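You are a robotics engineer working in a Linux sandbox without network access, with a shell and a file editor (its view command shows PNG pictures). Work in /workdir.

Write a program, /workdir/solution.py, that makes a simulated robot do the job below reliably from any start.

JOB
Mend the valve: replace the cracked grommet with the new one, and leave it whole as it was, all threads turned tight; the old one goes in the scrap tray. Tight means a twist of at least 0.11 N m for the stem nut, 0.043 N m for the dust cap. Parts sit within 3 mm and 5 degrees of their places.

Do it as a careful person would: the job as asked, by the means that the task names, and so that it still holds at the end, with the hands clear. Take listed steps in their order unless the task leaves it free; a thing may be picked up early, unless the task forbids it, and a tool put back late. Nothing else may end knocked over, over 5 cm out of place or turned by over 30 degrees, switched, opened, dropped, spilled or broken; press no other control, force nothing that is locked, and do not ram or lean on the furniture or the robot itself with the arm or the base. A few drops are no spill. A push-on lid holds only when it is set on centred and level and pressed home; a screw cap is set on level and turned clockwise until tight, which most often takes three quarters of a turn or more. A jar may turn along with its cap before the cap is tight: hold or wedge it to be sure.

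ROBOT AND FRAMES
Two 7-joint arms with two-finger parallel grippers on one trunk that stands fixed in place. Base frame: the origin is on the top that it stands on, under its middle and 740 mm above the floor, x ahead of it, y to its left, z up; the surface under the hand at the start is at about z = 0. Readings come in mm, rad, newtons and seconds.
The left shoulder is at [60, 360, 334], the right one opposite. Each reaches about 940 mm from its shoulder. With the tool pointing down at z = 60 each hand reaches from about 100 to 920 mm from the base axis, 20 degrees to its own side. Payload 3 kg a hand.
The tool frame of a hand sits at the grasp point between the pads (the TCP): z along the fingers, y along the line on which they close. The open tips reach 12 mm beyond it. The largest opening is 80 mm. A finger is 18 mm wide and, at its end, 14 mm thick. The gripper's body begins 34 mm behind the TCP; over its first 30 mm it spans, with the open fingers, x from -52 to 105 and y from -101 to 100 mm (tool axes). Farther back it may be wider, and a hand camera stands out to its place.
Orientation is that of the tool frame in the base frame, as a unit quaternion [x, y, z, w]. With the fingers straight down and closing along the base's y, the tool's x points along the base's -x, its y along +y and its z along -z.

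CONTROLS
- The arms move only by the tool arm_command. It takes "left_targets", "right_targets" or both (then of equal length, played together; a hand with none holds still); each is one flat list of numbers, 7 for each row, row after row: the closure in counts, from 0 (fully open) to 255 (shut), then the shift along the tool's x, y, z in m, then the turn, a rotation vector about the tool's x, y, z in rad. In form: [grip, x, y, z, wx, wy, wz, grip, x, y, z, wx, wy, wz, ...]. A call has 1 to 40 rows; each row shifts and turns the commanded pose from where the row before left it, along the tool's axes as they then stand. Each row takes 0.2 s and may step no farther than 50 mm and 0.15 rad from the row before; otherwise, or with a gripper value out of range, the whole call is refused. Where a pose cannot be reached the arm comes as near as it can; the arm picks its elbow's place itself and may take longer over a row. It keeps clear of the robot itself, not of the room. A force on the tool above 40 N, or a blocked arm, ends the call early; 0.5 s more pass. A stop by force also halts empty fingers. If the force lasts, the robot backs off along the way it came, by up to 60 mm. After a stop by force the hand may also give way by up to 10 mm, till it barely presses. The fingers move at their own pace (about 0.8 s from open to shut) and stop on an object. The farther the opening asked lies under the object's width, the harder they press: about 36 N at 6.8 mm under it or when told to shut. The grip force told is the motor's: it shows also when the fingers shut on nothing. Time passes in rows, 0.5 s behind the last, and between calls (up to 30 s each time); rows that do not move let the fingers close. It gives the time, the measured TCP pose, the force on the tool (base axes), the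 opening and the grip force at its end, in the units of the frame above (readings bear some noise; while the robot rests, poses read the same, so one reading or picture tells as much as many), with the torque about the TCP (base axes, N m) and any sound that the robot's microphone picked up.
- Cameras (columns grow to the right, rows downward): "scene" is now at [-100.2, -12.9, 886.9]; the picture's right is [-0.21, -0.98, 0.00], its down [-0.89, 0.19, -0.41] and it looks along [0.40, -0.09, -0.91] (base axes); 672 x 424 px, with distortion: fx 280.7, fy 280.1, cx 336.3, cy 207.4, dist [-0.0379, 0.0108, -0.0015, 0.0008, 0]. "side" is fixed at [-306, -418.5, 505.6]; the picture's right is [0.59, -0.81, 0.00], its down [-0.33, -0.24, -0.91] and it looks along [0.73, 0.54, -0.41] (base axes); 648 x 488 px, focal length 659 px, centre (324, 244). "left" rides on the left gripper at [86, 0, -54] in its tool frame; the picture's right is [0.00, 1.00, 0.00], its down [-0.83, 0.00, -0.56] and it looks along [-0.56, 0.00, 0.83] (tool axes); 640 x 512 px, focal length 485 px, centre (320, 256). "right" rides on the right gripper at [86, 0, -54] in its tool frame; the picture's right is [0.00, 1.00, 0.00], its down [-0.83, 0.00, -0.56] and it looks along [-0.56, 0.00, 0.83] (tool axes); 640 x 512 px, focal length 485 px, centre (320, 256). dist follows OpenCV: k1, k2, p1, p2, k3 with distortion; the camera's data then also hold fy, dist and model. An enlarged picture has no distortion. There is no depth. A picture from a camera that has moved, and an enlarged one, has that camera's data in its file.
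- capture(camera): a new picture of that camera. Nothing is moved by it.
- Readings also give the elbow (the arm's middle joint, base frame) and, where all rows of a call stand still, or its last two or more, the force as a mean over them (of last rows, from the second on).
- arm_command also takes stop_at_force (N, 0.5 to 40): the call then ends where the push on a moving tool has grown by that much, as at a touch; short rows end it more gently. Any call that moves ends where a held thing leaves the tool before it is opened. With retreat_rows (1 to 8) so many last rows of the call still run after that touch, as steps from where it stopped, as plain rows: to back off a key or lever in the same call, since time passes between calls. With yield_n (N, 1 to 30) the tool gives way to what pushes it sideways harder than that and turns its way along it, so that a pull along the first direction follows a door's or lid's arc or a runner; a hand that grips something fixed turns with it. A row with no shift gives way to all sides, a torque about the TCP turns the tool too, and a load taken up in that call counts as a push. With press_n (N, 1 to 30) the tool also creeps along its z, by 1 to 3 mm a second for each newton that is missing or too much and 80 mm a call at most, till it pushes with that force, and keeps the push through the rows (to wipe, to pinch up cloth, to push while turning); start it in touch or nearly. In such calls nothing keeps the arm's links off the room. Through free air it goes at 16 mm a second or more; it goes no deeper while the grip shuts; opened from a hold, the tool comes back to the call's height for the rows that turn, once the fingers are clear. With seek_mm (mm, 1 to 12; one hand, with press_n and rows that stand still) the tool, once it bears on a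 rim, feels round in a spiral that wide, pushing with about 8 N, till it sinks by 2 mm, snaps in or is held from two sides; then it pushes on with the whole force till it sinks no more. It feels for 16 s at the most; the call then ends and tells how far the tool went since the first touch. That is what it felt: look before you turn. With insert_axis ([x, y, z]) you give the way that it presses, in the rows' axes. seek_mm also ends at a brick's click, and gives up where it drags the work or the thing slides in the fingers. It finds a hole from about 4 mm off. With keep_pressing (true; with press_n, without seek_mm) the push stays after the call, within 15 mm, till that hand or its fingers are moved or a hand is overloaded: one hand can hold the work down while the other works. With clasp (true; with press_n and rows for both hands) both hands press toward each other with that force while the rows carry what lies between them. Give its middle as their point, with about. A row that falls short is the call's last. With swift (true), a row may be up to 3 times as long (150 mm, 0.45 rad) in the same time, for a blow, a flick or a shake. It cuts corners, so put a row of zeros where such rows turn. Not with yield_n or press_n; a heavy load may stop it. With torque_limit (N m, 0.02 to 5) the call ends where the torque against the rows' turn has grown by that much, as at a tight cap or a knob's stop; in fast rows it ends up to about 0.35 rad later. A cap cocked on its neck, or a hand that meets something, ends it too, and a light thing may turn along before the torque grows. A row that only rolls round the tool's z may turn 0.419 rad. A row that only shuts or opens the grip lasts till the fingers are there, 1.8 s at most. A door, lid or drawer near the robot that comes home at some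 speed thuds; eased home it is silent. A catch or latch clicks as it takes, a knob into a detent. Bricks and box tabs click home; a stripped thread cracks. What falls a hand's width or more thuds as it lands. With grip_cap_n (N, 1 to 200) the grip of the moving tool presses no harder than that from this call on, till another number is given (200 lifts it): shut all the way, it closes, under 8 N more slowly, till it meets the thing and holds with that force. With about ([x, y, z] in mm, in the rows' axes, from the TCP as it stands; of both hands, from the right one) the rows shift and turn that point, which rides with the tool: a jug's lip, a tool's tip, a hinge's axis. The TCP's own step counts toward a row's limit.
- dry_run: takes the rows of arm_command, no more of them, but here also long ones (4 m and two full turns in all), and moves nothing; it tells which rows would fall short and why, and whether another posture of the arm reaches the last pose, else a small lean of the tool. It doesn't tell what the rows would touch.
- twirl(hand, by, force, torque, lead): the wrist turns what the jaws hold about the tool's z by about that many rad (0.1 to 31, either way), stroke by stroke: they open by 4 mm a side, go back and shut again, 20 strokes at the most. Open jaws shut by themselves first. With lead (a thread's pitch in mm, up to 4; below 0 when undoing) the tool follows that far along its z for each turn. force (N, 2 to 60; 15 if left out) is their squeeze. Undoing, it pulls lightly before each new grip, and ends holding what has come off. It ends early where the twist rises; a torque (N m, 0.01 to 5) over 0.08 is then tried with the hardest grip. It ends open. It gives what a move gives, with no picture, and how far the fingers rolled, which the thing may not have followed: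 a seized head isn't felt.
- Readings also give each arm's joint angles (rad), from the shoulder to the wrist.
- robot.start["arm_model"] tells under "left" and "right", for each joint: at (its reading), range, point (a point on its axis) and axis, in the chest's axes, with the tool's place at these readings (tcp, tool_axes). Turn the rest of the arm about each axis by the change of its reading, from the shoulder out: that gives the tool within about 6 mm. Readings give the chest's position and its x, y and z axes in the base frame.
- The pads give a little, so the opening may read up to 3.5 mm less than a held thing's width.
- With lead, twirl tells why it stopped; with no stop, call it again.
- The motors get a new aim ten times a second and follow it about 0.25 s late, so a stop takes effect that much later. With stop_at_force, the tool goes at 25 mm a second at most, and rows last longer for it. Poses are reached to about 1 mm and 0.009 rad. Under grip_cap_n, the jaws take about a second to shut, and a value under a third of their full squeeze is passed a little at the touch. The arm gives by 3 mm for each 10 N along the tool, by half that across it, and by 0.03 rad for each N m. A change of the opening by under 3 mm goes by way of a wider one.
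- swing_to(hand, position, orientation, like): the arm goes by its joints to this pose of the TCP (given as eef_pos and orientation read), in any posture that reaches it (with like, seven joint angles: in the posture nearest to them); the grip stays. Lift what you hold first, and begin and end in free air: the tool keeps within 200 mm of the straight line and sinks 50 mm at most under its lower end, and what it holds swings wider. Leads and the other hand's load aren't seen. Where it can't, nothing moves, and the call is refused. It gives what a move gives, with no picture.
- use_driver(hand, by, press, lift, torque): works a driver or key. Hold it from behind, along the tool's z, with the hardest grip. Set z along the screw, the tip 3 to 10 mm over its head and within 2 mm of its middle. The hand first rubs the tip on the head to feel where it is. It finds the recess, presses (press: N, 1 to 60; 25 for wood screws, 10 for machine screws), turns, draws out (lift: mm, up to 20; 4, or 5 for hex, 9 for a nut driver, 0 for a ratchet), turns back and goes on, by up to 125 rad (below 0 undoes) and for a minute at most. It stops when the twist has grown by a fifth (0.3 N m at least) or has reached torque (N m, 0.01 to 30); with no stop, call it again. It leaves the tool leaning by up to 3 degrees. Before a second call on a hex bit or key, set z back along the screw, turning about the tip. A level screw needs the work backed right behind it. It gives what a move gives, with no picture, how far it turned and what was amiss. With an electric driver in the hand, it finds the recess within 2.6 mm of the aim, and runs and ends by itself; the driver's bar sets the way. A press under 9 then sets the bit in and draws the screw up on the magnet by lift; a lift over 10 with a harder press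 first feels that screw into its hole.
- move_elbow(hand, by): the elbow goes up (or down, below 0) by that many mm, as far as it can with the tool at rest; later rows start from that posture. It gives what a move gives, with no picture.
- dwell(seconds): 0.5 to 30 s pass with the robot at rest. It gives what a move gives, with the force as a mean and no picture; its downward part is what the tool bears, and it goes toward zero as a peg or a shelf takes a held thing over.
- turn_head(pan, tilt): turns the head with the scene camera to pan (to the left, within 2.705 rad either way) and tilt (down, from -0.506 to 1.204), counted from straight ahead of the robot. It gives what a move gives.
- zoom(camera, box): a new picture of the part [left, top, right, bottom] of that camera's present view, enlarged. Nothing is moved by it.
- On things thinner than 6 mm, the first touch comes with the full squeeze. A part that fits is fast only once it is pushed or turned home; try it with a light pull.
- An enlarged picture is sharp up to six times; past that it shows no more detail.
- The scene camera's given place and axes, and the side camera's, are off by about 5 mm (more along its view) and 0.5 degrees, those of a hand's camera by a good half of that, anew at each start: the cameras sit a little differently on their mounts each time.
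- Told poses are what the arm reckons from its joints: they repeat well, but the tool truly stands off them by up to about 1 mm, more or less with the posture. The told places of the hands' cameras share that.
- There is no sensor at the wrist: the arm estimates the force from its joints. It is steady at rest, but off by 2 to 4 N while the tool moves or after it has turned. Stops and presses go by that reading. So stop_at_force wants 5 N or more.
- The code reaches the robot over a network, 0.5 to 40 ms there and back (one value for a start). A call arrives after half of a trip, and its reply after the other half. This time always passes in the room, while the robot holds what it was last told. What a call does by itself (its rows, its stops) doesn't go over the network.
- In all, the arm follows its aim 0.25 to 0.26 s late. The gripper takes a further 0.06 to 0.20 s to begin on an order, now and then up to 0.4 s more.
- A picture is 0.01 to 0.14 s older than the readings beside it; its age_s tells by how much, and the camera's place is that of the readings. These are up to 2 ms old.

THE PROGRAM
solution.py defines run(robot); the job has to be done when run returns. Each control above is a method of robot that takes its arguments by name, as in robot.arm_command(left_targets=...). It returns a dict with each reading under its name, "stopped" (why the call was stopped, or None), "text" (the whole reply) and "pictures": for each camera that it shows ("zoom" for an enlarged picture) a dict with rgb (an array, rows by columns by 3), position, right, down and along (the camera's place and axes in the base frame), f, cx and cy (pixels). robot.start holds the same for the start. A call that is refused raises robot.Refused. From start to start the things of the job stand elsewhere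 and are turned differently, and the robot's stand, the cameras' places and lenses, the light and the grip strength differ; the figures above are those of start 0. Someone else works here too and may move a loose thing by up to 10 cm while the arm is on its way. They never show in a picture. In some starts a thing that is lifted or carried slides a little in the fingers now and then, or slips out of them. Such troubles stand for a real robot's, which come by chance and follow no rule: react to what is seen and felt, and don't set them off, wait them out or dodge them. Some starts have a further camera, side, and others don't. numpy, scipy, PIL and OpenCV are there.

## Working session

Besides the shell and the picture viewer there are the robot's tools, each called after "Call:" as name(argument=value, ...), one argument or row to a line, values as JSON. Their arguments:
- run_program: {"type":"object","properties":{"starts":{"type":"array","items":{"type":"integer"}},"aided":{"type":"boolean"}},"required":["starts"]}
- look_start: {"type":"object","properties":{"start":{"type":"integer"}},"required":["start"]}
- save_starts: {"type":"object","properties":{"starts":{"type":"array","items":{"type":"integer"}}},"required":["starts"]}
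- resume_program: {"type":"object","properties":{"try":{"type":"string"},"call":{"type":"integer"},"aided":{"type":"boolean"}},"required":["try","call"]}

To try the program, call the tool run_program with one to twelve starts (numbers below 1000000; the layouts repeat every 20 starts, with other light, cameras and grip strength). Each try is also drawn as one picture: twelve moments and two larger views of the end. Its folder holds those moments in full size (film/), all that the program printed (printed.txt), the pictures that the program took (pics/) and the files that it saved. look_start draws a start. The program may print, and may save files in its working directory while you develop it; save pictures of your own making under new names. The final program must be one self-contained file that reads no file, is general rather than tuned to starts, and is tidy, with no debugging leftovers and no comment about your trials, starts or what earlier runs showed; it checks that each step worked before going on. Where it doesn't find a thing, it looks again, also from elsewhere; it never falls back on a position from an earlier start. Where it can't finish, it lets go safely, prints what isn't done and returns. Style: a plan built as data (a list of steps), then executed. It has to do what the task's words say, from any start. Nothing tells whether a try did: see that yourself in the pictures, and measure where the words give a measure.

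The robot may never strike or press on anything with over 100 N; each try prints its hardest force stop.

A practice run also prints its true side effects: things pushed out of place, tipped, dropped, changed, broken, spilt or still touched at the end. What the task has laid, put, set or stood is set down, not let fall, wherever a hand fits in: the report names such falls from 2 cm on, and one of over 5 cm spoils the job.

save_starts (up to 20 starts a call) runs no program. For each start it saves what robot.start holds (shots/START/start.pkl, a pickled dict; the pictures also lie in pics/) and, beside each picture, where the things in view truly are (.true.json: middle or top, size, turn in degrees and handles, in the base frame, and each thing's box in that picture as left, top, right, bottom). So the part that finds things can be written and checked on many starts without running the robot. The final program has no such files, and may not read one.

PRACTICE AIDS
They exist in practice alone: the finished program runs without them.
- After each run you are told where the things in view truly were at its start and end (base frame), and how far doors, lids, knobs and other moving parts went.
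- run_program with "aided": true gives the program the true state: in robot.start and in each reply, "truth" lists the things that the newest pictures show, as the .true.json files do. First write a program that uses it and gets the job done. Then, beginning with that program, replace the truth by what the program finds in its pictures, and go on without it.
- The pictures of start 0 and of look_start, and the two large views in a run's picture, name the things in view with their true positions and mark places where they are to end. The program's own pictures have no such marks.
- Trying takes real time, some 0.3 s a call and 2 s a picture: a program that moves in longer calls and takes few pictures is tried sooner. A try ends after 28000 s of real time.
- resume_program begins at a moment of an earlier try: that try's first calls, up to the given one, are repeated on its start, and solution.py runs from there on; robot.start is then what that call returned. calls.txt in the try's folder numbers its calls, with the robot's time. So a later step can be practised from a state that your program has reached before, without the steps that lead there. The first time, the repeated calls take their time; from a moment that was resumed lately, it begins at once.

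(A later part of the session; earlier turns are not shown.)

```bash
                return self.set_down(part, stance, 0)
            spots = spots[apart(spots, stance.point) > 40]
        raise Trouble(f"there is no bare spot for the {part.name}")

    def scrap(self, part):
        """Lay the held part in the scrap tray."""
        arm = self.arm
        self.see_tray()
        spots = [self.tray.middle + self.tray.axes @ [u, v, part.hold + 1] for u in (0, -15, 15, -30, 30) for v in (0, -18, 18)]
        spots.sort(key=lambda spot: -min(arm.ease(spot), 0))
        along = heading(self.tray.axes[:, 0])
        stances = (arm.at(spot, yaw) for spot in spots for yaw in arm.yaws(spot, along))
        self.set_down(part, self.roomiest(part, stances, enough=9), TRAY_FLOOR)

    def slip_on(self, part):
        """Slide the held part down the stem, till it sits or its thread has taken."""
        arm = self.arm
        point = at_height(self.valve, part.seat + part.thread + part.hold)
        if part.pitch:
            yaw, swing = self.stroke(point, -1)
        else:
            yaw, swing = self.roomiest(part, (Stance(point, yaw) for yaw in arm.yaws(point)), enough=0).yaw, 0
        self.go_over(self.valve, yaw)
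        pose = self.see_in_hand(part)
        if pose.tilt > 5:
            raise Trouble(f"the {part.name} is askew in the fingers")
        underside = pose.middle - pose.axes[:, 2] * part.height / 2
        home = Stance(at_height(self.valve, part.seat + part.thread) + arm.point - underside, yaw)
        entry = STEM_TOP - part.seat - part.thread
        arm.settle(home.raised(entry + 4), step=6)
        for height, step in ((entry - 3, 1), (2.5, 2)):
            # Rubbing on the stem also stops the arm; only a stop that comes again and again is a jam.
            if all(arm.feel(home.raised(height), step, force=6) for _ in range(3)):
                raise Trouble(f"the {part.name} does not slide down the stem")
        arm.feel(home.raised(-3))
        self.check_hold(part)
        self.held = None
        self.on_stem.add(part)
        if part.pitch:
            arm.send(arm.roll(swing))
            self.regrip(part, swing)
            arm.send(arm.roll(swing))
        self.let_go(part)
        if self.gap(part) > part.thread + 2:
            raise Trouble(f"the {part.name} sits too high")

    def run_down(self, part):
        """Spin the part down its thread, to just short of its seat."""
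        for _ in range(4):
            turns = (self.gap(part) - 0.5) / part.pitch
            if turns < 0.5:
                return
            swing = self.grip_on_stem(part, -1, self.SPIN)
            self.arm.send(self.arm.roll(swing))
            for _ in range(int(turns * 360 / -swing) - 1):
                self.regrip(part, swing)
                self.arm.send(self.arm.roll(swing))
            self.let_go(part)
        raise Trouble(f"the {part.name} does not run down its thread")

    def tighten(self, part):
        """Turn on till the part stands and its faces force the jaws apart.

        Against the wrench's squeeze that takes about twice the twist that counts as tight. The jaws
        open before they ride over a corner, behind which they would turn the part back.
        """
        arm = self.arm
        swing = self.grip_on_stem(part, -1, self.WRENCH)
        for _ in range(int(1080 / -swing)):
            closest, left = arm.width, -swing
            while left > 0:
                step = min(9 if arm.width < closest + 0.15 else 4, left)
                arm.send(arm.roll(-step))
                closest, left = min(closest, arm.width), left - step
                if arm.width > closest + part.spread:
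                    self.let_go(part)
                    if self.gap(part) > 1.5:
                        raise Trouble(f"the {part.name} jams over its seat")
                    return
            self.regrip(part, swing)
        raise Trouble(f"the {part.name} does not get tight")

    def check_scrap(self, part):
        """See that the part still lies in the tray, and lay it back if not."""
        if self.held != part:
            self.see_tray()
            self.go_over(self.within_reach(self.loose[part].middle))
            self.see_loose(part, 30)
        if self.held == part or not self.in_tray(part):
            self.take(part)
            self.scrap(part)

    def withdraw(self, _):
        self.arm.rest()

    # ---- after trouble

    def empty_hand(self):
        """Lift the hand clear, and stand what it still holds on the table."""
        arm, part = self.arm, self.held
        if part and self.holds(part):
            arm.move(arm.stance.raised(max(0, TRAVEL - arm.point[2])), step=8)
        if part and self.holds(part):
            self.look_round()
            stance = self.roomiest(part, (Stance(at_height(spot, part.hold + 3), yaw)
                                          for spot in self.parking(part) for yaw in arm.yaws(spot, period=30)))
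            self.go_over(stance.point, stance.yaw, 40)
            self.loose[part] = standing(part, stance.point, 0)
            self.lower(part, stance)
        self.held = None
        arm.send(arm.jaws(max(arm.opening, arm.width + self.SLACK)))
        arm.lift()

    def regroup(self, part):
        """Find out anew where the part is, before a step is tried again."""
        self.empty_hand()
        if part:
            self.search(part)


@dataclass(frozen=True)
class Step:
    words: str
    part: Part
    actions: tuple


PLAN = [
    Step("find the valve, the new grommet and the tray", None, (Job.survey, Job.sight_valve)),
    Step("take the dust cap off", CAP, (Job.take, Job.park)),
    Step("take the stem nut off", NUT, (Job.take, Job.park)),
    Step("take the seat washer off", WASHER, (Job.take, Job.park)),
    Step("lay the cracked grommet in the scrap tray", OLD, (Job.take, Job.scrap)),
    Step("fit the new grommet", NEW, (Job.take, Job.slip_on)),
    Step("fit the seat washer", WASHER, (Job.take, Job.slip_on)),
    Step("screw the stem nut tight", NUT, (Job.take, Job.slip_on, Job.run_down, Job.tighten)),
    Step("screw the dust cap tight", CAP, (Job.take, Job.slip_on, Job.run_down, Job.tighten)),
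    Step("see that the cracked grommet is in the tray", OLD, (Job.check_scrap,)),
    Step("take the hand clear", None, (Job.withdraw,)),
]
ATTEMPTS = 5


def carry_out(job, step):
    for attempt in range(ATTEMPTS):
        try:
            if attempt:
                job.regroup(step.part)
            for action in step.actions:
                action(job, step.part)
            return True
        except (Trouble, job.robot.Refused) as trouble:
            print(f"{step.words}: {trouble}")
    return False


def run(robot):
    job = Job(robot)
    for number, step in enumerate(PLAN):
        if not carry_out(job, step):
            carry_out(job, Step("let go", None, (Job.regroup, Job.withdraw)))
            print("Not done:", "; ".join(left.words for left in PLAN[number:-1]))
            return
    print("The valve is mended.")
E
python3 - <<'E'
import sys;sys.path.insert(0,'/workdir')
from ed import ed
ed('/workdir/src/d_job.py',"            if 1 < room < enough:","            if 1 < room < enough:",
)
ed('/workdir/dev/hooks.py',"PLAN = [(_map[s[0]], *s[1:]) for s in PLAN]","PLAN = [Step(s.words, s.part, tuple(_map[a] for a in s.actions)) for s in PLAN]",
"'floor', 'in_tray')","'check_hold', 'in_tray', 'within_reach', 'parking', 'go_over')",
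"    if isinstance(x, float)","    if isinstance(x, Stance): return f'[{x.point} yaw {x.yaw:.0f} lean {np.round(x.lean)}]'\n    if isinstance(x, float)",
"rep[side + '_torque'][2], ","rep[side + '_torque'][2], 'q3 %.1f q4 %.2f' % tuple(rep[side + '_joint angles'][2:4]), ",
"        if _S['job'].arm.point[2] < 300 and _S['job'].arm.width < 5: _S['job'].arm.lift(200); _S['job'].arm.camera.capture(); _S['job'].arm.rest(); _S['job'].head.zoom(Z, 0.48)\n","",
"            if name == 'arm_command':","            if name == 'swing_to': _L('SWING')\n            if name == 'dry_run' and 'short' in rep['text']: _L('DRY', rep['text'][28:110])\n            if name == 'arm_command':")
E
./build.sh; sed -i 's/find_spare/find_block/;s/\[\[60,360\],\[60,-360\]\]/[type("A",(),dict(shoulder=np.array([60,y,334]))) for y in (360,-360)]/' dev/t5.py; python3 dev/t5.py runs/017_start{3,4,6,8,9,2}; sed -i 's/find_spare/find_block/;s#pics/a.png#pics/c.png#' dev/t4.py; python3 dev/t4.py
```

```text
1153 final.py
runs/017_start3 [286.76742625  95.17223184  96.5       ] [209.80979372 -25.61130588  10.        ] 0.9713574727376302
runs/017_start4 [304.89853415  94.31299154  96.5       ] [254.11503167 -75.24170937  10.        ] 0.9844600041707356
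runs/017_start6 [248.70418585  10.93307183  96.5       ] [ 314.61832817 -209.11679771   10.        ] 1.0041731940375433
runs/017_start8 [294.7038792  143.01334202  96.5       ] [218.82333941  -9.64002753  10.        ] 0.9722290674845377
runs/017_start9 [202.06042112  95.88011268  96.5       ] [201.51636197 -31.67157798  10.        ] 0.9830176035563151
runs/017_start2 [205.95189435 154.11012207  96.5       ] [172.5732264   38.15031826  10.        ] 0.9862154642740886
1 noise 0.11 [-2.6 -2.4] [-5.  -2.9] [-7.7 -3.6] 0 0.99
2 noise 0.21 [6.3 4.4] [6.1 4.4] [5.  5.3] 0 0.99
3 noise 0.09 [-10.5  -3.9] [-10.5  -0.4] [-16.4  -0.3] 0 0.96
4 noise 0.22 [ 4.4 -5.1] [ 1.4 -6. ] [-1.  -5.3] 0 0.99
5 noise 0.21 [6.  2.3] [4.7 3.7] [2.2 5.1] 0 0.99
6 noise 0.16 [ 0.3 10.8] [-1.9 14. ] [-2.4 14.1] 0 1.0
7 noise 0.09 [21.2  2.9] [18.   0.9] [15.4  0.2] -1 0.99
8 noise 0.07 [-5.1 -6.9] [-5.1 -4.9] [-9.4 -2.5] 0 0.97
9 noise 0.12 [ 2.4 -5.2] [ 1.3 -5. ] [ 0.4 -2.7] 0 0.99
10 noise 0.19 [ 0.2 -1.7] [-3.  -2.1] [-5.1 -2. ] 0 1.01
11 noise 0.08 [2.4 6.6] [0.4 5.7] [-1.4  5.2] 0 1.0
12 noise 0.14 [ 0.8 -5.7] [-0.4 -4.6] [-1.3 -3.2] 0 0.99
13 noise 0.12 [ 2.7 15. ] [ 1.7 14.7] [ 0.7 15.8] 0 0.99
14 noise 0.19 [-0.8 -4.3] [-2.1 -5.8] [-2.9 -5.6] 0 0.99
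15 noise 0.16 [  4.9 -10.9] [ 1.6 -9.6] [-2.5 -8.8] -1 0.99
16 noise 0.15 [-0.1 13.3] [-1.2 14.5] [-4.1 16.5] 0 0.99
17 noise 0.13 [3.9 7.2] [ 73.5 238.9] [ 1.2 10.1] 0 0.97
19 noise 0.19 [2.2 3.3] [-1.   4.2] [-3.4  5.9] 0 0.99
```

View /workdir/pics/a.png

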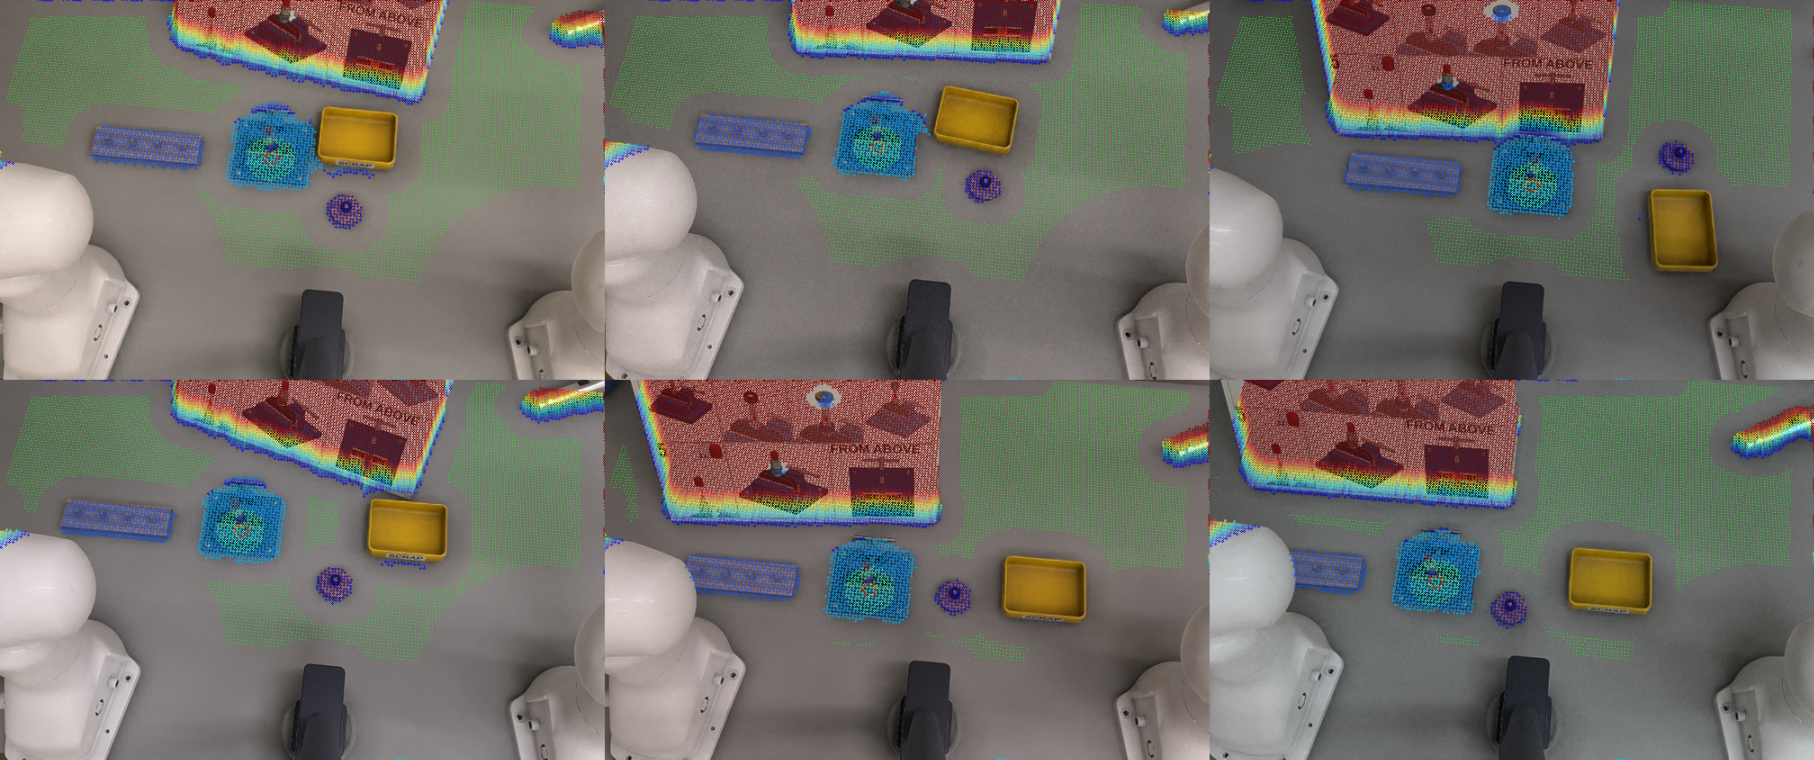

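```bash
cd /workdir && cat src/a_head.py src/b_see.py
```

```text
"""Mend the valve in the vise: swap its cracked grommet for the new one.

One arm strips the stem, parks the good parts on the table, lays the old grommet in the
scrap tray and builds the valve up again. Lengths are in mm, angles in degrees, forces in N.
"""
from dataclasses import dataclass, field, replace
from functools import cached_property
from itertools import islice

import cv2
import numpy as np
from scipy.ndimage import map_coordinates
from scipy.optimize import least_squares, minimize
from scipy.spatial.transform import Rotation


class Trouble(Exception):
    """A step did not work out; it may be tried again."""


# ---------------------------------------------------------------- the things of the job

@dataclass(frozen=True)
class Part:
    name: str
    colour: str
    rings: tuple          # its outline from the underside up: (radius, height, corners)
    bores: tuple          # radius of the hole in its underside and in its top
    width: float          # between the pads
    seat: float           # height of its underside on the whole valve
    hold: float           # the TCP grips it this far over its underside
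    pitch: float = 0      # of its thread
    thread: float = 0     # from where its thread takes down to its seat
    spread: float = 0     # how far its faces force the jaws apart once it is tight

    @property
    def height(self):
        return self.rings[-1][1]

    @property
    def has_flats(self):
        return self.rings[-1][2] != ROUND


ROUND = 48
GROMMET = ((8.0, 0, ROUND), (8.5, 1, ROUND), (8.5, 7, ROUND), (8.0, 8, ROUND))
OLD = Part("cracked grommet", "brown", GROMMET, (4.9, 4.9), width=17, seat=58, hold=12)
NEW = Part("new grommet", "black", GROMMET, (4.9, 4.9), width=17, seat=58, hold=12)
WASHER = Part("seat washer", "gold", ((9.5, 0, ROUND), (9.5, 3.3, ROUND), (9.0, 4, ROUND)),
              (4.95, 4.95), width=19, seat=66, hold=10.5)
NUT = Part("stem nut", "grey", ((7.5, 0, ROUND), (8.66, 4, 6), (8.66, 15, 6)),
           (4.9, 4.9), width=15, seat=70, hold=15, pitch=1.05, thread=7, spread=0.9)
CAP = Part("dust cap", "red", ((6.3, 0, ROUND), (6.35, 9, ROUND), (5.2, 13, ROUND)),
           (3.9, 0), width=12, seat=90, hold=13, pitch=0.8, thread=3, spread=0.35)

STEM_TOP = 100
TRAY_SIZE, TRAY_RIM, TRAY_FLOOR = (120, 90), 28, 4
BOARD, PEG_SHOULDER, PEG_TOP = 10, 16, 26
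TIP = 12                  # the finger tips reach this far beyond the TCP
TRAVEL = 128              # a TCP this high carries a part over everything on the bench
X, Y, Z = np.eye(3)


# ---------------------------------------------------------------- geometry

def turn(axis, degrees=1):
    return Rotation.from_rotvec(np.radians(degrees) * np.asarray(axis)).as_matrix()


def wrap(degrees, period=360):
    return (degrees + period / 2) % period - period / 2


def heading(vector):
    return np.degrees(np.arctan2(vector[1], vector[0]))


def at_height(point, z):
    return np.array([point[0], point[1], z], float)


def apart(a, b):
    """The distance between two points as seen from above."""
    return np.linalg.norm(np.asarray(a)[..., :2] - np.asarray(b)[..., :2], axis=-1)


def ring(radius, z, corners=ROUND):
    angles = np.arange(corners) * 2 * np.pi / corners
    return np.stack([radius * np.cos(angles), radius * np.sin(angles), np.full(corners, float(z))], 1)


@dataclass
class Stance:
    """A pose of the tool: pointing down, turned by yaw, and then leaning by a rotation vector."""
    point: np.ndarray
    yaw: float
    lean: np.ndarray = field(default_factory=lambda: np.zeros(3))

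    @property
    def axes(self):
        return turn(self.lean) @ turn(Z, self.yaw) @ turn(Y, 180)

    def raised(self, by):
        return replace(self, point=self.point + by * Z)

    def toward(self, other, share):
        return Stance(*(a + share * (b - a) for a, b in zip(vars(self).values(), vars(other).values())))


@dataclass
class Pose:
    """Where a part is: its middle, and its axes (z from underside to top, y across two flats)."""
    middle: np.ndarray
    axes: np.ndarray
    score: float = 0.0

    @property
    def tilt(self):
        return np.degrees(np.arccos(np.clip(self.axes[2, 2], -1, 1)))

    @property
    def spin(self):
        return heading(self.axes[:, 1]) - 90


def standing(part, point, floor, spin=0):
    return Pose(at_height(point, floor + part.height / 2), turn(Z, spin))


def spins(part):
    return range(0, 60, 10) if part.has_flats else (0,)


def depth(part, axes):
    """How far the part's lowest point lies under its middle."""
    return -min((ring(radius, z - part.height / 2, corners) @ axes[2]).min() for radius, z, corners in part.rings)


def resting(part, point, floor):
    """All the ways in which a part can lie on a level floor."""
    ways = [turn(Z, spin) @ turn(Y, over) for spin in spins(part) for over in ((0, 180) if part.pitch else (0,))]
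    ways += [turn(Z, way) @ turn(X, 90) for way in range(0, 360 if part.pitch else 180, 15)]
    return [Pose(at_height(point, floor + depth(part, axes)), axes) for axes in ways]


# ---------------------------------------------------------------- pictures

def disc(size):
    return cv2.getStructuringElement(cv2.MORPH_ELLIPSE, (size, size))


def blobs(mask, least=1):
    """The pixels (column, row) of each patch of a mask, the largest first."""
    count, labels, stats, _ = cv2.connectedComponentsWithStats(mask.astype(np.uint8))
    order = sorted(range(1, count), key=lambda k: -stats[k, cv2.CC_STAT_AREA])
    return [np.argwhere(labels == k)[:, ::-1] for k in order if stats[k, cv2.CC_STAT_AREA] >= least]


class View:
    """A picture with its camera. mount is the camera's shift and turn off its told place."""

    def __init__(self, picture, mount=np.zeros(6)):
        told = np.array([picture["right"], picture["down"], picture["along"]], float).T
        self.picture = picture
        self.rgb = picture["rgb"]
        self.eye = np.asarray(picture["position"]) + told @ mount[:3]
        self.axes = told @ turn(mount[3:])
        self.focal = picture["f"]
        self.centre = np.array([picture["cx"], picture["cy"]]) - 0.5
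        self.size = np.array(self.rgb.shape[1::-1])

    def project(self, points):
        local = (np.asarray(points) - self.eye) @ self.axes
        return self.centre + self.focal * local[..., :2] / np.maximum(local[..., 2:], 1)

    def ground(self, pixels, z):
        """The points at height z that these pixels show."""
        flat = (np.asarray(pixels) - self.centre) / self.focal
        rays = flat @ self.axes[:, :2].T + self.axes[:, 2]
        return self.eye + rays * (z - self.eye[2]) / rays[..., 2:]

    def scale(self, point):
        """Pixels to the millimetre at that point."""
        return self.focal / np.linalg.norm(point - self.eye)

    def sample(self, mask, points):
        """The mask's value where the points show; nothing outside the picture."""
        pixels = np.moveaxis(self.project(points), -1, 0)
        return map_coordinates(mask.astype(np.uint8), pixels[::-1], order=0) > 0

    @cached_property
    def colours(self):
        """A mask for each colour of the job, with the grey of the table as the white balance."""
        rgb = cv2.GaussianBlur(self.rgb.astype(np.float32), (0, 0), 1.0) + 1
        value = rgb.max(2)
        dull = (rgb.min(2) > 0.75 * value) & (value > 0.8 * value.mean())
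        grey = np.median(rgb[dull], 0) if dull.mean() > 0.03 else np.full(3, value.mean(), np.float32)
        hue, saturation, value = cv2.split(cv2.cvtColor(rgb / grey, cv2.COLOR_RGB2HSV))

        def tint(middle, half, least):
            return (np.abs(wrap(hue - middle)) < half) & (saturation > least) & (value > 0.15)

        return {"red": tint(0, 12, 0.55), "brown": tint(18, 12, 0.35) & (value < 1.1),
                "wood": tint(28, 9, 0.35) & (value > 0.6), "gold": tint(43, 9, 0.55),
                "yellow": tint(48, 9, 0.7), "blue": tint(215, 25, 0.4),
                "black": (value < 0.5) & (saturation * value < 0.1),
                "grey": (saturation < 0.3) & (value > 0.3), "vivid": saturation * value > 0.2}

    @cached_property
    def slopes(self):
        """For each pixel: its edge's strength, and that times the cosine and sine of twice its direction."""
        smooth = cv2.GaussianBlur(np.sqrt(self.rgb.astype(np.float32) + 4), (0, 0), 1.2)
        across, down = cv2.Sobel(smooth, -1, 1, 0), cv2.Sobel(smooth, -1, 0, 1)
        return [part.sum(2) for part in (across ** 2 + down ** 2, across ** 2 - down ** 2, 2 * across * down)]

    def edges(self, blur):
        """The directions of the edges, faint ones counting like strong ones."""
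        strength, cosine, sine = self.slopes
        norm = cv2.dilate(strength, np.ones((5, 5))) + 12 * np.median(strength) + 0.05
        return cv2.GaussianBlur(np.dstack([cosine / norm, sine / norm]), (0, 0), max(blur, 0.7))

    @cached_property
    def bare(self):
        """The bare table: the largest patch without colour or edges."""
        strength = self.slopes[0]
        plain = (strength < max(1.5, 12 * np.median(strength))) & self.colours["grey"] & ~self.colours["vivid"]
        mask = np.zeros(plain.shape, np.uint8)
        for patch in blobs(cv2.erode(plain.astype(np.uint8), disc(7)))[:1]:
            mask[patch[:, 1], patch[:, 0]] = 1
        return cv2.dilate(mask, disc(11)) > 0


# ---------------------------------------------------------------- finding parts by their edges

def outline(view, part, pose):
    """The closed lines that a part shows: its silhouette first, then the end that faces the camera."""
    def drawn(radius, z, corners=ROUND):
        return view.project(pose.middle + ring(radius, z - part.height / 2, corners) @ pose.axes.T)

    points = np.concatenate([drawn(*each) for each in part.rings])
    lines = [points[cv2.convexHull(points.astype(np.float32), returnPoints=False).ravel()]]
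    toward = view.eye - pose.middle
    facing = pose.axes[:, 2] @ toward / np.linalg.norm(toward)
    if abs(facing) > 0.15:
        end = -1 if facing > 0 else 0
        lines.append(drawn(*part.rings[end]))
        if part.bores[end]:
            lines.append(drawn(part.bores[end], part.rings[end][1]))
    return lines


def stencil(view, part, pose):
    """Pixels along the outline, and the weights with which the edges there count toward a match."""
    pixels, steps = [], []
    for line in outline(view, part, pose):
        line = np.append(line, line[:1], 0) @ [1, 1j]
        way = np.append(0, np.cumsum(np.abs(np.diff(line))))
        even = np.interp(np.linspace(0, way[-1], 161), way, line)
        pixels.append((even[1:] + even[:-1]) / 2)
        steps.append(np.diff(even))
    pixels, steps = np.concatenate(pixels), np.concatenate(steps)
    weights = -steps ** 2 / (np.abs(steps) + 1e-9) / np.abs(steps).sum()
    return np.stack([pixels.real, pixels.imag], 1), np.stack([weights.real, weights.imag], 1)


def agreement(view, edges, part, pose):
    pixels, weights = stencil(view, part, pose)
    return sum(map_coordinates(edges[..., k], pixels.T[::-1], order=1) @ weights[:, k] for k in (0, 1))


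def slide(view, edges, part, pose, reach):
    """Shift a pose, level and by up to reach, to where its outline meets the most edges."""
    pixels, weights = stencil(view, part, pose)
    pixels = np.rint(pixels).astype(int)
    corner = pixels.min(0)
    size = pixels.max(0) - corner + 1
    pattern = np.zeros((size[1], size[0], 2), np.float32)
    np.add.at(pattern, (pixels[:, 1] - corner[1], pixels[:, 0] - corner[0]), weights)
    margin = int(reach * view.scale(pose.middle)) + 1
    cut = np.float32([[1, 0, margin - corner[0]], [0, 1, margin - corner[1]]])
    window = cv2.warpAffine(edges, cut, tuple(int(side) for side in size + 2 * margin))
    _, score, _, best = cv2.minMaxLoc(cv2.matchTemplate(window, pattern, cv2.TM_CCORR))
    return Pose(view.ground(view.project(pose.middle) + best - margin, pose.middle[2]), pose.axes, score)


def polish(view, part, pose, shifts, turns=()):
    """The best pose near the given one, free to shift along and turn about the given axes."""
    def moved(by):
        swing = sum((5 * amount * axis for amount, axis in zip(by[len(shifts):], turns)), np.zeros(3))
        return Pose(pose.middle + by[:len(shifts)] @ np.array(shifts), turn(swing) @ pose.axes)

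    count = len(shifts) + len(turns)
    by = np.zeros(count)
    for blur, step in ((0.3, 0.6), (0.12, 0.25)):
        edges = view.edges(blur * view.scale(pose.middle))
        options = {"initial_simplex": by + step * np.eye(count + 1, count), "xatol": 0.02, "fatol": 1e-3}
        best = minimize(lambda x: -agreement(view, edges, part, moved(x)), by, method="Nelder-Mead", options=options)
        by = best.x
    found = moved(by)
    found.score = -best.fun
    return found


def tinted(view, part, pose):
    """The share of the part's silhouette that has its colour."""
    inside = np.zeros(view.rgb.shape[:2], np.uint8)
    cv2.fillConvexPoly(inside, np.rint(outline(view, part, pose)[0]).astype(np.int32), 1)
    return (view.colours[part.colour] & (inside > 0)).sum() / max(inside.sum(), 1)


def recognise(view, part, guesses, reach, shifts=(X, Y), turns=(), least=0.22):
    """The pose of the part near one of the guesses, or None if the picture does not show it there."""
    edges = view.edges(0.35 * view.scale(guesses[0].middle))
    rough = sorted((slide(view, edges, part, guess, reach) for guess in guesses), key=lambda pose: -pose.score)
    likely = islice((pose for pose in rough if tinted(view, part, pose) > 0.3), 3)
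    found = [polish(view, part, pose, shifts, (*turns, Z) if part.has_flats or 45 < pose.tilt < 135 else turns)
             for pose in likely]
    return max((pose for pose in found if pose.score > least), key=lambda pose: pose.score, default=None)


# ---------------------------------------------------------------- finding the large things

def find_valve(view):
    """The stem's axis: a red cap over a blue vise that has bare table round it, unlike its printed pictures."""
    def likeness(point):
        vise = np.concatenate([ring(radius, 20) for radius in (30, 38, 46)]) + at_height(point, 0)
        round_it = np.concatenate([ring(radius, 0) for radius in (85, 95)]) + at_height(point, 0)
        return view.sample(view.colours["blue"], vise).mean() * view.sample(view.bare, round_it).mean()

    caps = [view.ground(patch.mean(0), CAP.seat + CAP.height / 2) for patch in blobs(view.colours["red"], 12)]
    best = max(caps, key=likeness, default=None)
    return best if best is not None and likeness(best) > 0.25 else None


def find_block(view):
    """The middle of the small round wooden block on whose peg the new grommet waits."""
    def likeness(point):
        block, round_it = ring(19, BOARD) + at_height(point, 0), ring(40, 0) + at_height(point, 0)
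        wood = view.colours["wood"]
        return (view.sample(wood, block).mean() - view.sample(wood, round_it).mean()) * view.sample(view.bare, round_it).any()

    woods = [view.ground(cv2.minEnclosingCircle(patch)[0], BOARD) for patch in blobs(view.colours["wood"], 100)]
    best = max(woods, key=likeness, default=None)
    return best if best is not None and likeness(best) > 0.7 else None


def find_tray(view):
    """The middle of the yellow tray and its axes, x along its length; the score is the share of it in view."""
    for patch in blobs(cv2.morphologyEx(view.colours["yellow"].astype(np.uint8), cv2.MORPH_OPEN, disc(3)), 300)[:1]:
        middle, size, angle = cv2.minAreaRect(view.ground(patch, TRAY_RIM)[:, :2].astype(np.float32))
        share = min(max(size) / TRAY_SIZE[0], min(size) / TRAY_SIZE[1])
        if share > 0.35:
            return Pose(at_height(middle, TRAY_FLOOR), turn(Z, angle if size[0] > size[1] else angle + 90), share)
    return None
```

```bash
cd /workdir && cat src/c_arm.py
```

```text
# ---------------------------------------------------------------- the robot

class Camera:
    def __init__(self, robot, name):
        self.robot, self.name = robot, name
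        self.first = robot.start["pictures"][name]
        self.mount = np.zeros(6)

    def view(self, picture):
        return View(picture, self.mount)

    def capture(self):
        return self.view(self.robot.capture(camera=self.name)["pictures"][self.name])

    def zoom(self, local, half):
        """An enlarged picture, half wide to each side of a point that is given in the camera's axes."""
        whole = View(self.first)
        size = whole.size * np.clip(2 * half * whole.focal / local[2] / whole.size[0], 1 / 6, 1)
        corner = np.clip(whole.centre + whole.focal * local[:2] / local[2] - size / 2, 0, whole.size - size)
        box = [int(round(edge)) for edge in (*corner, *(corner + size))]
        return self.view(self.robot.zoom(camera=self.name, box=box)["pictures"]["zoom"])


class HandCamera(Camera):
    """Its place is reckoned from the tool's pose, so that what it finds and where the hand goes agree."""

    def __init__(self, arm):
        super().__init__(arm.robot, arm.side)
        first = View(self.first)
        self.arm, self.eye, self.axes = arm, (first.eye - arm.point) @ arm.axes, arm.axes.T @ first.axes

    def view(self, picture):
        right, down, along = (self.arm.axes @ self.axes).T
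        position = self.arm.point + self.arm.axes @ self.eye
        return super().view(dict(picture, position=position, right=right, down=down, along=along))

    def look(self, point, half=40):
        return self.zoom(((point - self.arm.point) @ self.arm.axes - self.eye) @ self.axes, half)


class Arm:
    WRIST = 135             # how far the wrist is turned to either side of its middle
    NEAREST, FARTHEST = 295, 780

    def __init__(self, robot, side):
        self.robot, self.side = robot, side
        self.sense = 1 if side == "right" else -1
        self.shoulder = np.add(robot.start["arm_model"][side]["point"][0], robot.start["chest position"])
        self.read(robot.start)
        self.opening, self.easy_joints = self.width, self.joints
        self.camera = HandCamera(self)

    def read(self, reply):
        self.point = np.array(reply[f"{self.side}_eef_pos"], float)
        self.axes = Rotation.from_quat(reply[f"{self.side}_orientation"]).as_matrix()
        self.joints = np.array(reply[f"{self.side}_joint angles"])
        self.width = reply[f"{self.side}_width"]
        self.stopped = reply["stopped"]
        middle = self.mid_yaw(self.point)
        self.yaw = middle + wrap(heading(self.axes[:, 1]) - 90 - middle)
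        lean = Rotation.from_matrix(self.axes @ Stance(self.point, self.yaw).axes.T).as_rotvec(degrees=True)
        self.stance = Stance(self.point, self.yaw, lean)

    # ---- what it reaches

    def ease(self, point):
        """How far a point lies within the ring that this arm works in."""
        distance = apart(point, self.shoulder)
        return np.minimum(distance - self.NEAREST, self.FARTHEST - distance)

    def mid_yaw(self, point):
        """The tool's yaw over this point when the wrist is in the middle of its range."""
        return heading(point - self.shoulder) + 45 * self.sense

    def yaws(self, point, base=None, period=15):
        """The yaws base + n * period that the wrist can take over this point, the nearest first."""
        middle = self.mid_yaw(point)
        every = middle + wrap((self.yaw if base is None else base) - middle, period) + period * np.arange(-24, 25)
        return sorted(every[np.abs(every - middle) <= self.WRIST], key=lambda yaw: abs(yaw - self.yaw))

    def at(self, point, yaw):
        """The tool at this point: upright, or leaning outward where the elbow cannot bend far enough."""
        distance = apart(point, self.shoulder)
        lacking = 88 + np.sqrt(max(0, 232 ** 2 - (point[2] - 127) ** 2)) - distance
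        lean = np.clip(np.degrees(lacking / 207), 0, 25)
        return Stance(point, yaw, lean * np.cross(Z, point - self.shoulder) / distance)

    def reaches(self, *stances):
        """Whether the arm gets from here over the first stance and then through all of them."""
        over = [self.at(at_height(each.point, max(each.point[2], TRAVEL)), each.yaw) for each in (self.stance, stances[0])]
        way = [self.stance, *over, *stances]
        rows = [row for start, goal in zip(way, way[1:]) for row in self.line(goal, 150, 45, start)]
        return "fall short" not in self.robot.dry_run(**self.targets(rows))["text"]

    # ---- rows

    def row(self, shift=(0, 0, 0), swing=(0, 0, 0)):
        return [[round(255 * max(0, 1 - self.opening / 80)), *(np.asarray(shift) / 1000), *swing]]

    def jaws(self, opening):
        self.opening = opening
        return self.row()

    def rise(self, distance):
        return self.row(np.round(distance * Z @ self.axes, 1))

    def roll(self, degrees):
        """Rows that turn the tool on the spot, anticlockwise as seen from above."""
        count = int(np.ceil(abs(degrees) / 23))
        return self.row(swing=(0, 0, -np.radians(degrees) / max(count, 1))) * count

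    def line(self, goal, step, swing=8, start=None):
        """Rows that take the tool straight to a stance; their shifts count in tenths of a millimetre."""
        start = start or self.stance
        turning = abs(goal.yaw - start.yaw) + np.linalg.norm(goal.lean - start.lean)
        count = int(max(np.linalg.norm(goal.point - start.point) / step, turning / swing)) + 1
        rows, point, axes = [], start.point, start.axes
        for following in (start.toward(goal, k / count) for k in range(1, count + 1)):
            shift = np.round((following.point - point) @ axes, 1)
            rows += self.row(shift, Rotation.from_matrix(axes.T @ following.axes).as_rotvec())
            point, axes = point + axes @ shift, following.axes
        return rows

    def targets(self, rows):
        return {f"{self.side}_targets": [float(number) for row in rows for number in row]}

    # ---- moves

    def send(self, rows, **options):
        """Play rows; tells whether all were played. A stop that was not asked for is trouble."""
        for first in range(0, len(rows), 40):
            self.read(self.robot.arm_command(**self.targets(rows[first:first + 40]), **options))
            if self.stopped and "stop_at_force" not in options:
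                raise Trouble(self.stopped)
            if self.stopped:
                return False
        return True

    def move(self, goal, step=40):
        self.send(self.line(goal, step))

    def settle(self, goal, step=40, within=0.7):
        """Move, and take up what the arm fell short by."""
        for _ in range(3):
            self.move(goal, step)
            short = np.linalg.norm(goal.point - self.point)
            if not within < short < 12:
                break
        if short > 3:
            raise Trouble(f"the {self.side} arm does not reach {np.round(goal.point)}")

    def feel(self, goal, step=0.5, force=5):
        """Creep toward a stance; tells whether something was touched on the way."""
        return not self.send(self.line(goal, step), stop_at_force=force)

    def grip(self, squeeze):
        self.send(self.jaws(0), grip_cap_n=squeeze)

    def lift(self, z=TRAVEL):
        if self.point[2] < z - 5:
            self.move(self.at(at_height(self.point, z), self.yaw), step=25)

    def rest(self):
        """Stand aside, high up, out of the head camera's view and with the arm untwisted."""
        place = at_height(self.shoulder + [420, -120 * self.sense, 0], 380)
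        goal = Stance(place, self.mid_yaw(place))
        if np.linalg.norm(place - self.point) > 20:
            self.lift(place[2])
            self.move(goal)
        if np.abs(self.joints - self.easy_joints)[[2, 4]].max() > 0.9:
            self.read(self.robot.swing_to(hand=self.side, position=list(place), like=list(self.easy_joints),
                                          orientation=list(Rotation.from_matrix(goal.axes).as_quat())))


class Bench:
    """How high things stand on the table and where it is free, as far as the head camera shows it."""
    STEP = 5

    def __init__(self, view, valve, block, arms):
        xs, ys = np.arange(-40, 620, self.STEP), np.arange(-480, 540, self.STEP)
        grid = np.stack([*np.meshgrid(xs, ys, indexing="ij"), np.zeros((len(xs), len(ys)))], -1)

        def near(mask, distance):
            return cv2.dilate(mask.astype(np.uint8), disc(2 * distance // self.STEP + 1)) > 0

        def shows(colour, z):
            return view.sample(view.colours[colour], grid + z * Z)

        robot = np.any([apart(grid, 0 * Z) < 110] + [apart(grid, arm.shoulder) < 225 for arm in arms], 0)
        bare = view.sample(view.bare, grid)
        large = near(~near(bare, 15), 15)
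        vise = near(shows("blue", 0), 35) & (apart(grid, valve) < 85) & ~near(shows("yellow", 0), 5)
        other = large & ~(robot | vise | near(shows("wood", 0) | shows("yellow", 0), 15))
        # What is not known is taken to rise like the leaflet, steeply from its near foot.
        ramp = np.zeros(bare.shape)
        for k in range(len(xs)):
            ramp[k] = ~bare[k] * (ramp[k - 1] + 1.8 * self.STEP * other[k])
        boards = near(shows("wood", BOARD), 5) & large
        on_block = np.zeros_like(bare) if block is None else apart(grid, block) < 40
        grid[..., 2] = np.select(
            [other, boards & on_block, boards, apart(grid, valve) < 38, vise & ~bare & ~on_block],
            [np.minimum(ramp + 5, 280), BOARD, PEG_TOP, 53, 38])
        self.tops = np.concatenate([grid[grid[..., 2] > 0], at_height(valve, 0) + ring(10, STEM_TOP + 4, 12)])
        self.tall = grid[other]
        self.free = grid[~near(~bare, 35) & ~robot & (grid[..., 0] > 110)]


def clearance(tops, stance, opening):
    """The least distance between the gripper and the tops of the things round it."""
    half = opening / 2
    # Fingers, body and camera as boxes in the tool's axes: two corners in x and |y|, and the end in z.
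    boxes = [((-9, half), (9, half + 14), TIP), ((-10, half), (10, half + 18), 4), ((-12, half), (12, half + 27), -14),
             ((-52, 0), (40, 50), -34), ((-35, 0), (35, 101), -34), ((0, 0), (105, 35), -34)]
    local = (tops[apart(tops, stance.point) < 160] - stance.point) @ stance.axes
    flat = np.stack([local[:, 0], np.abs(local[:, 1])], 1)
    return min(np.hypot(apart(flat, np.clip(flat, low, high)), np.maximum(local[:, 2] - end, 0)).min(initial=99)
               for low, high, end in boxes)
```

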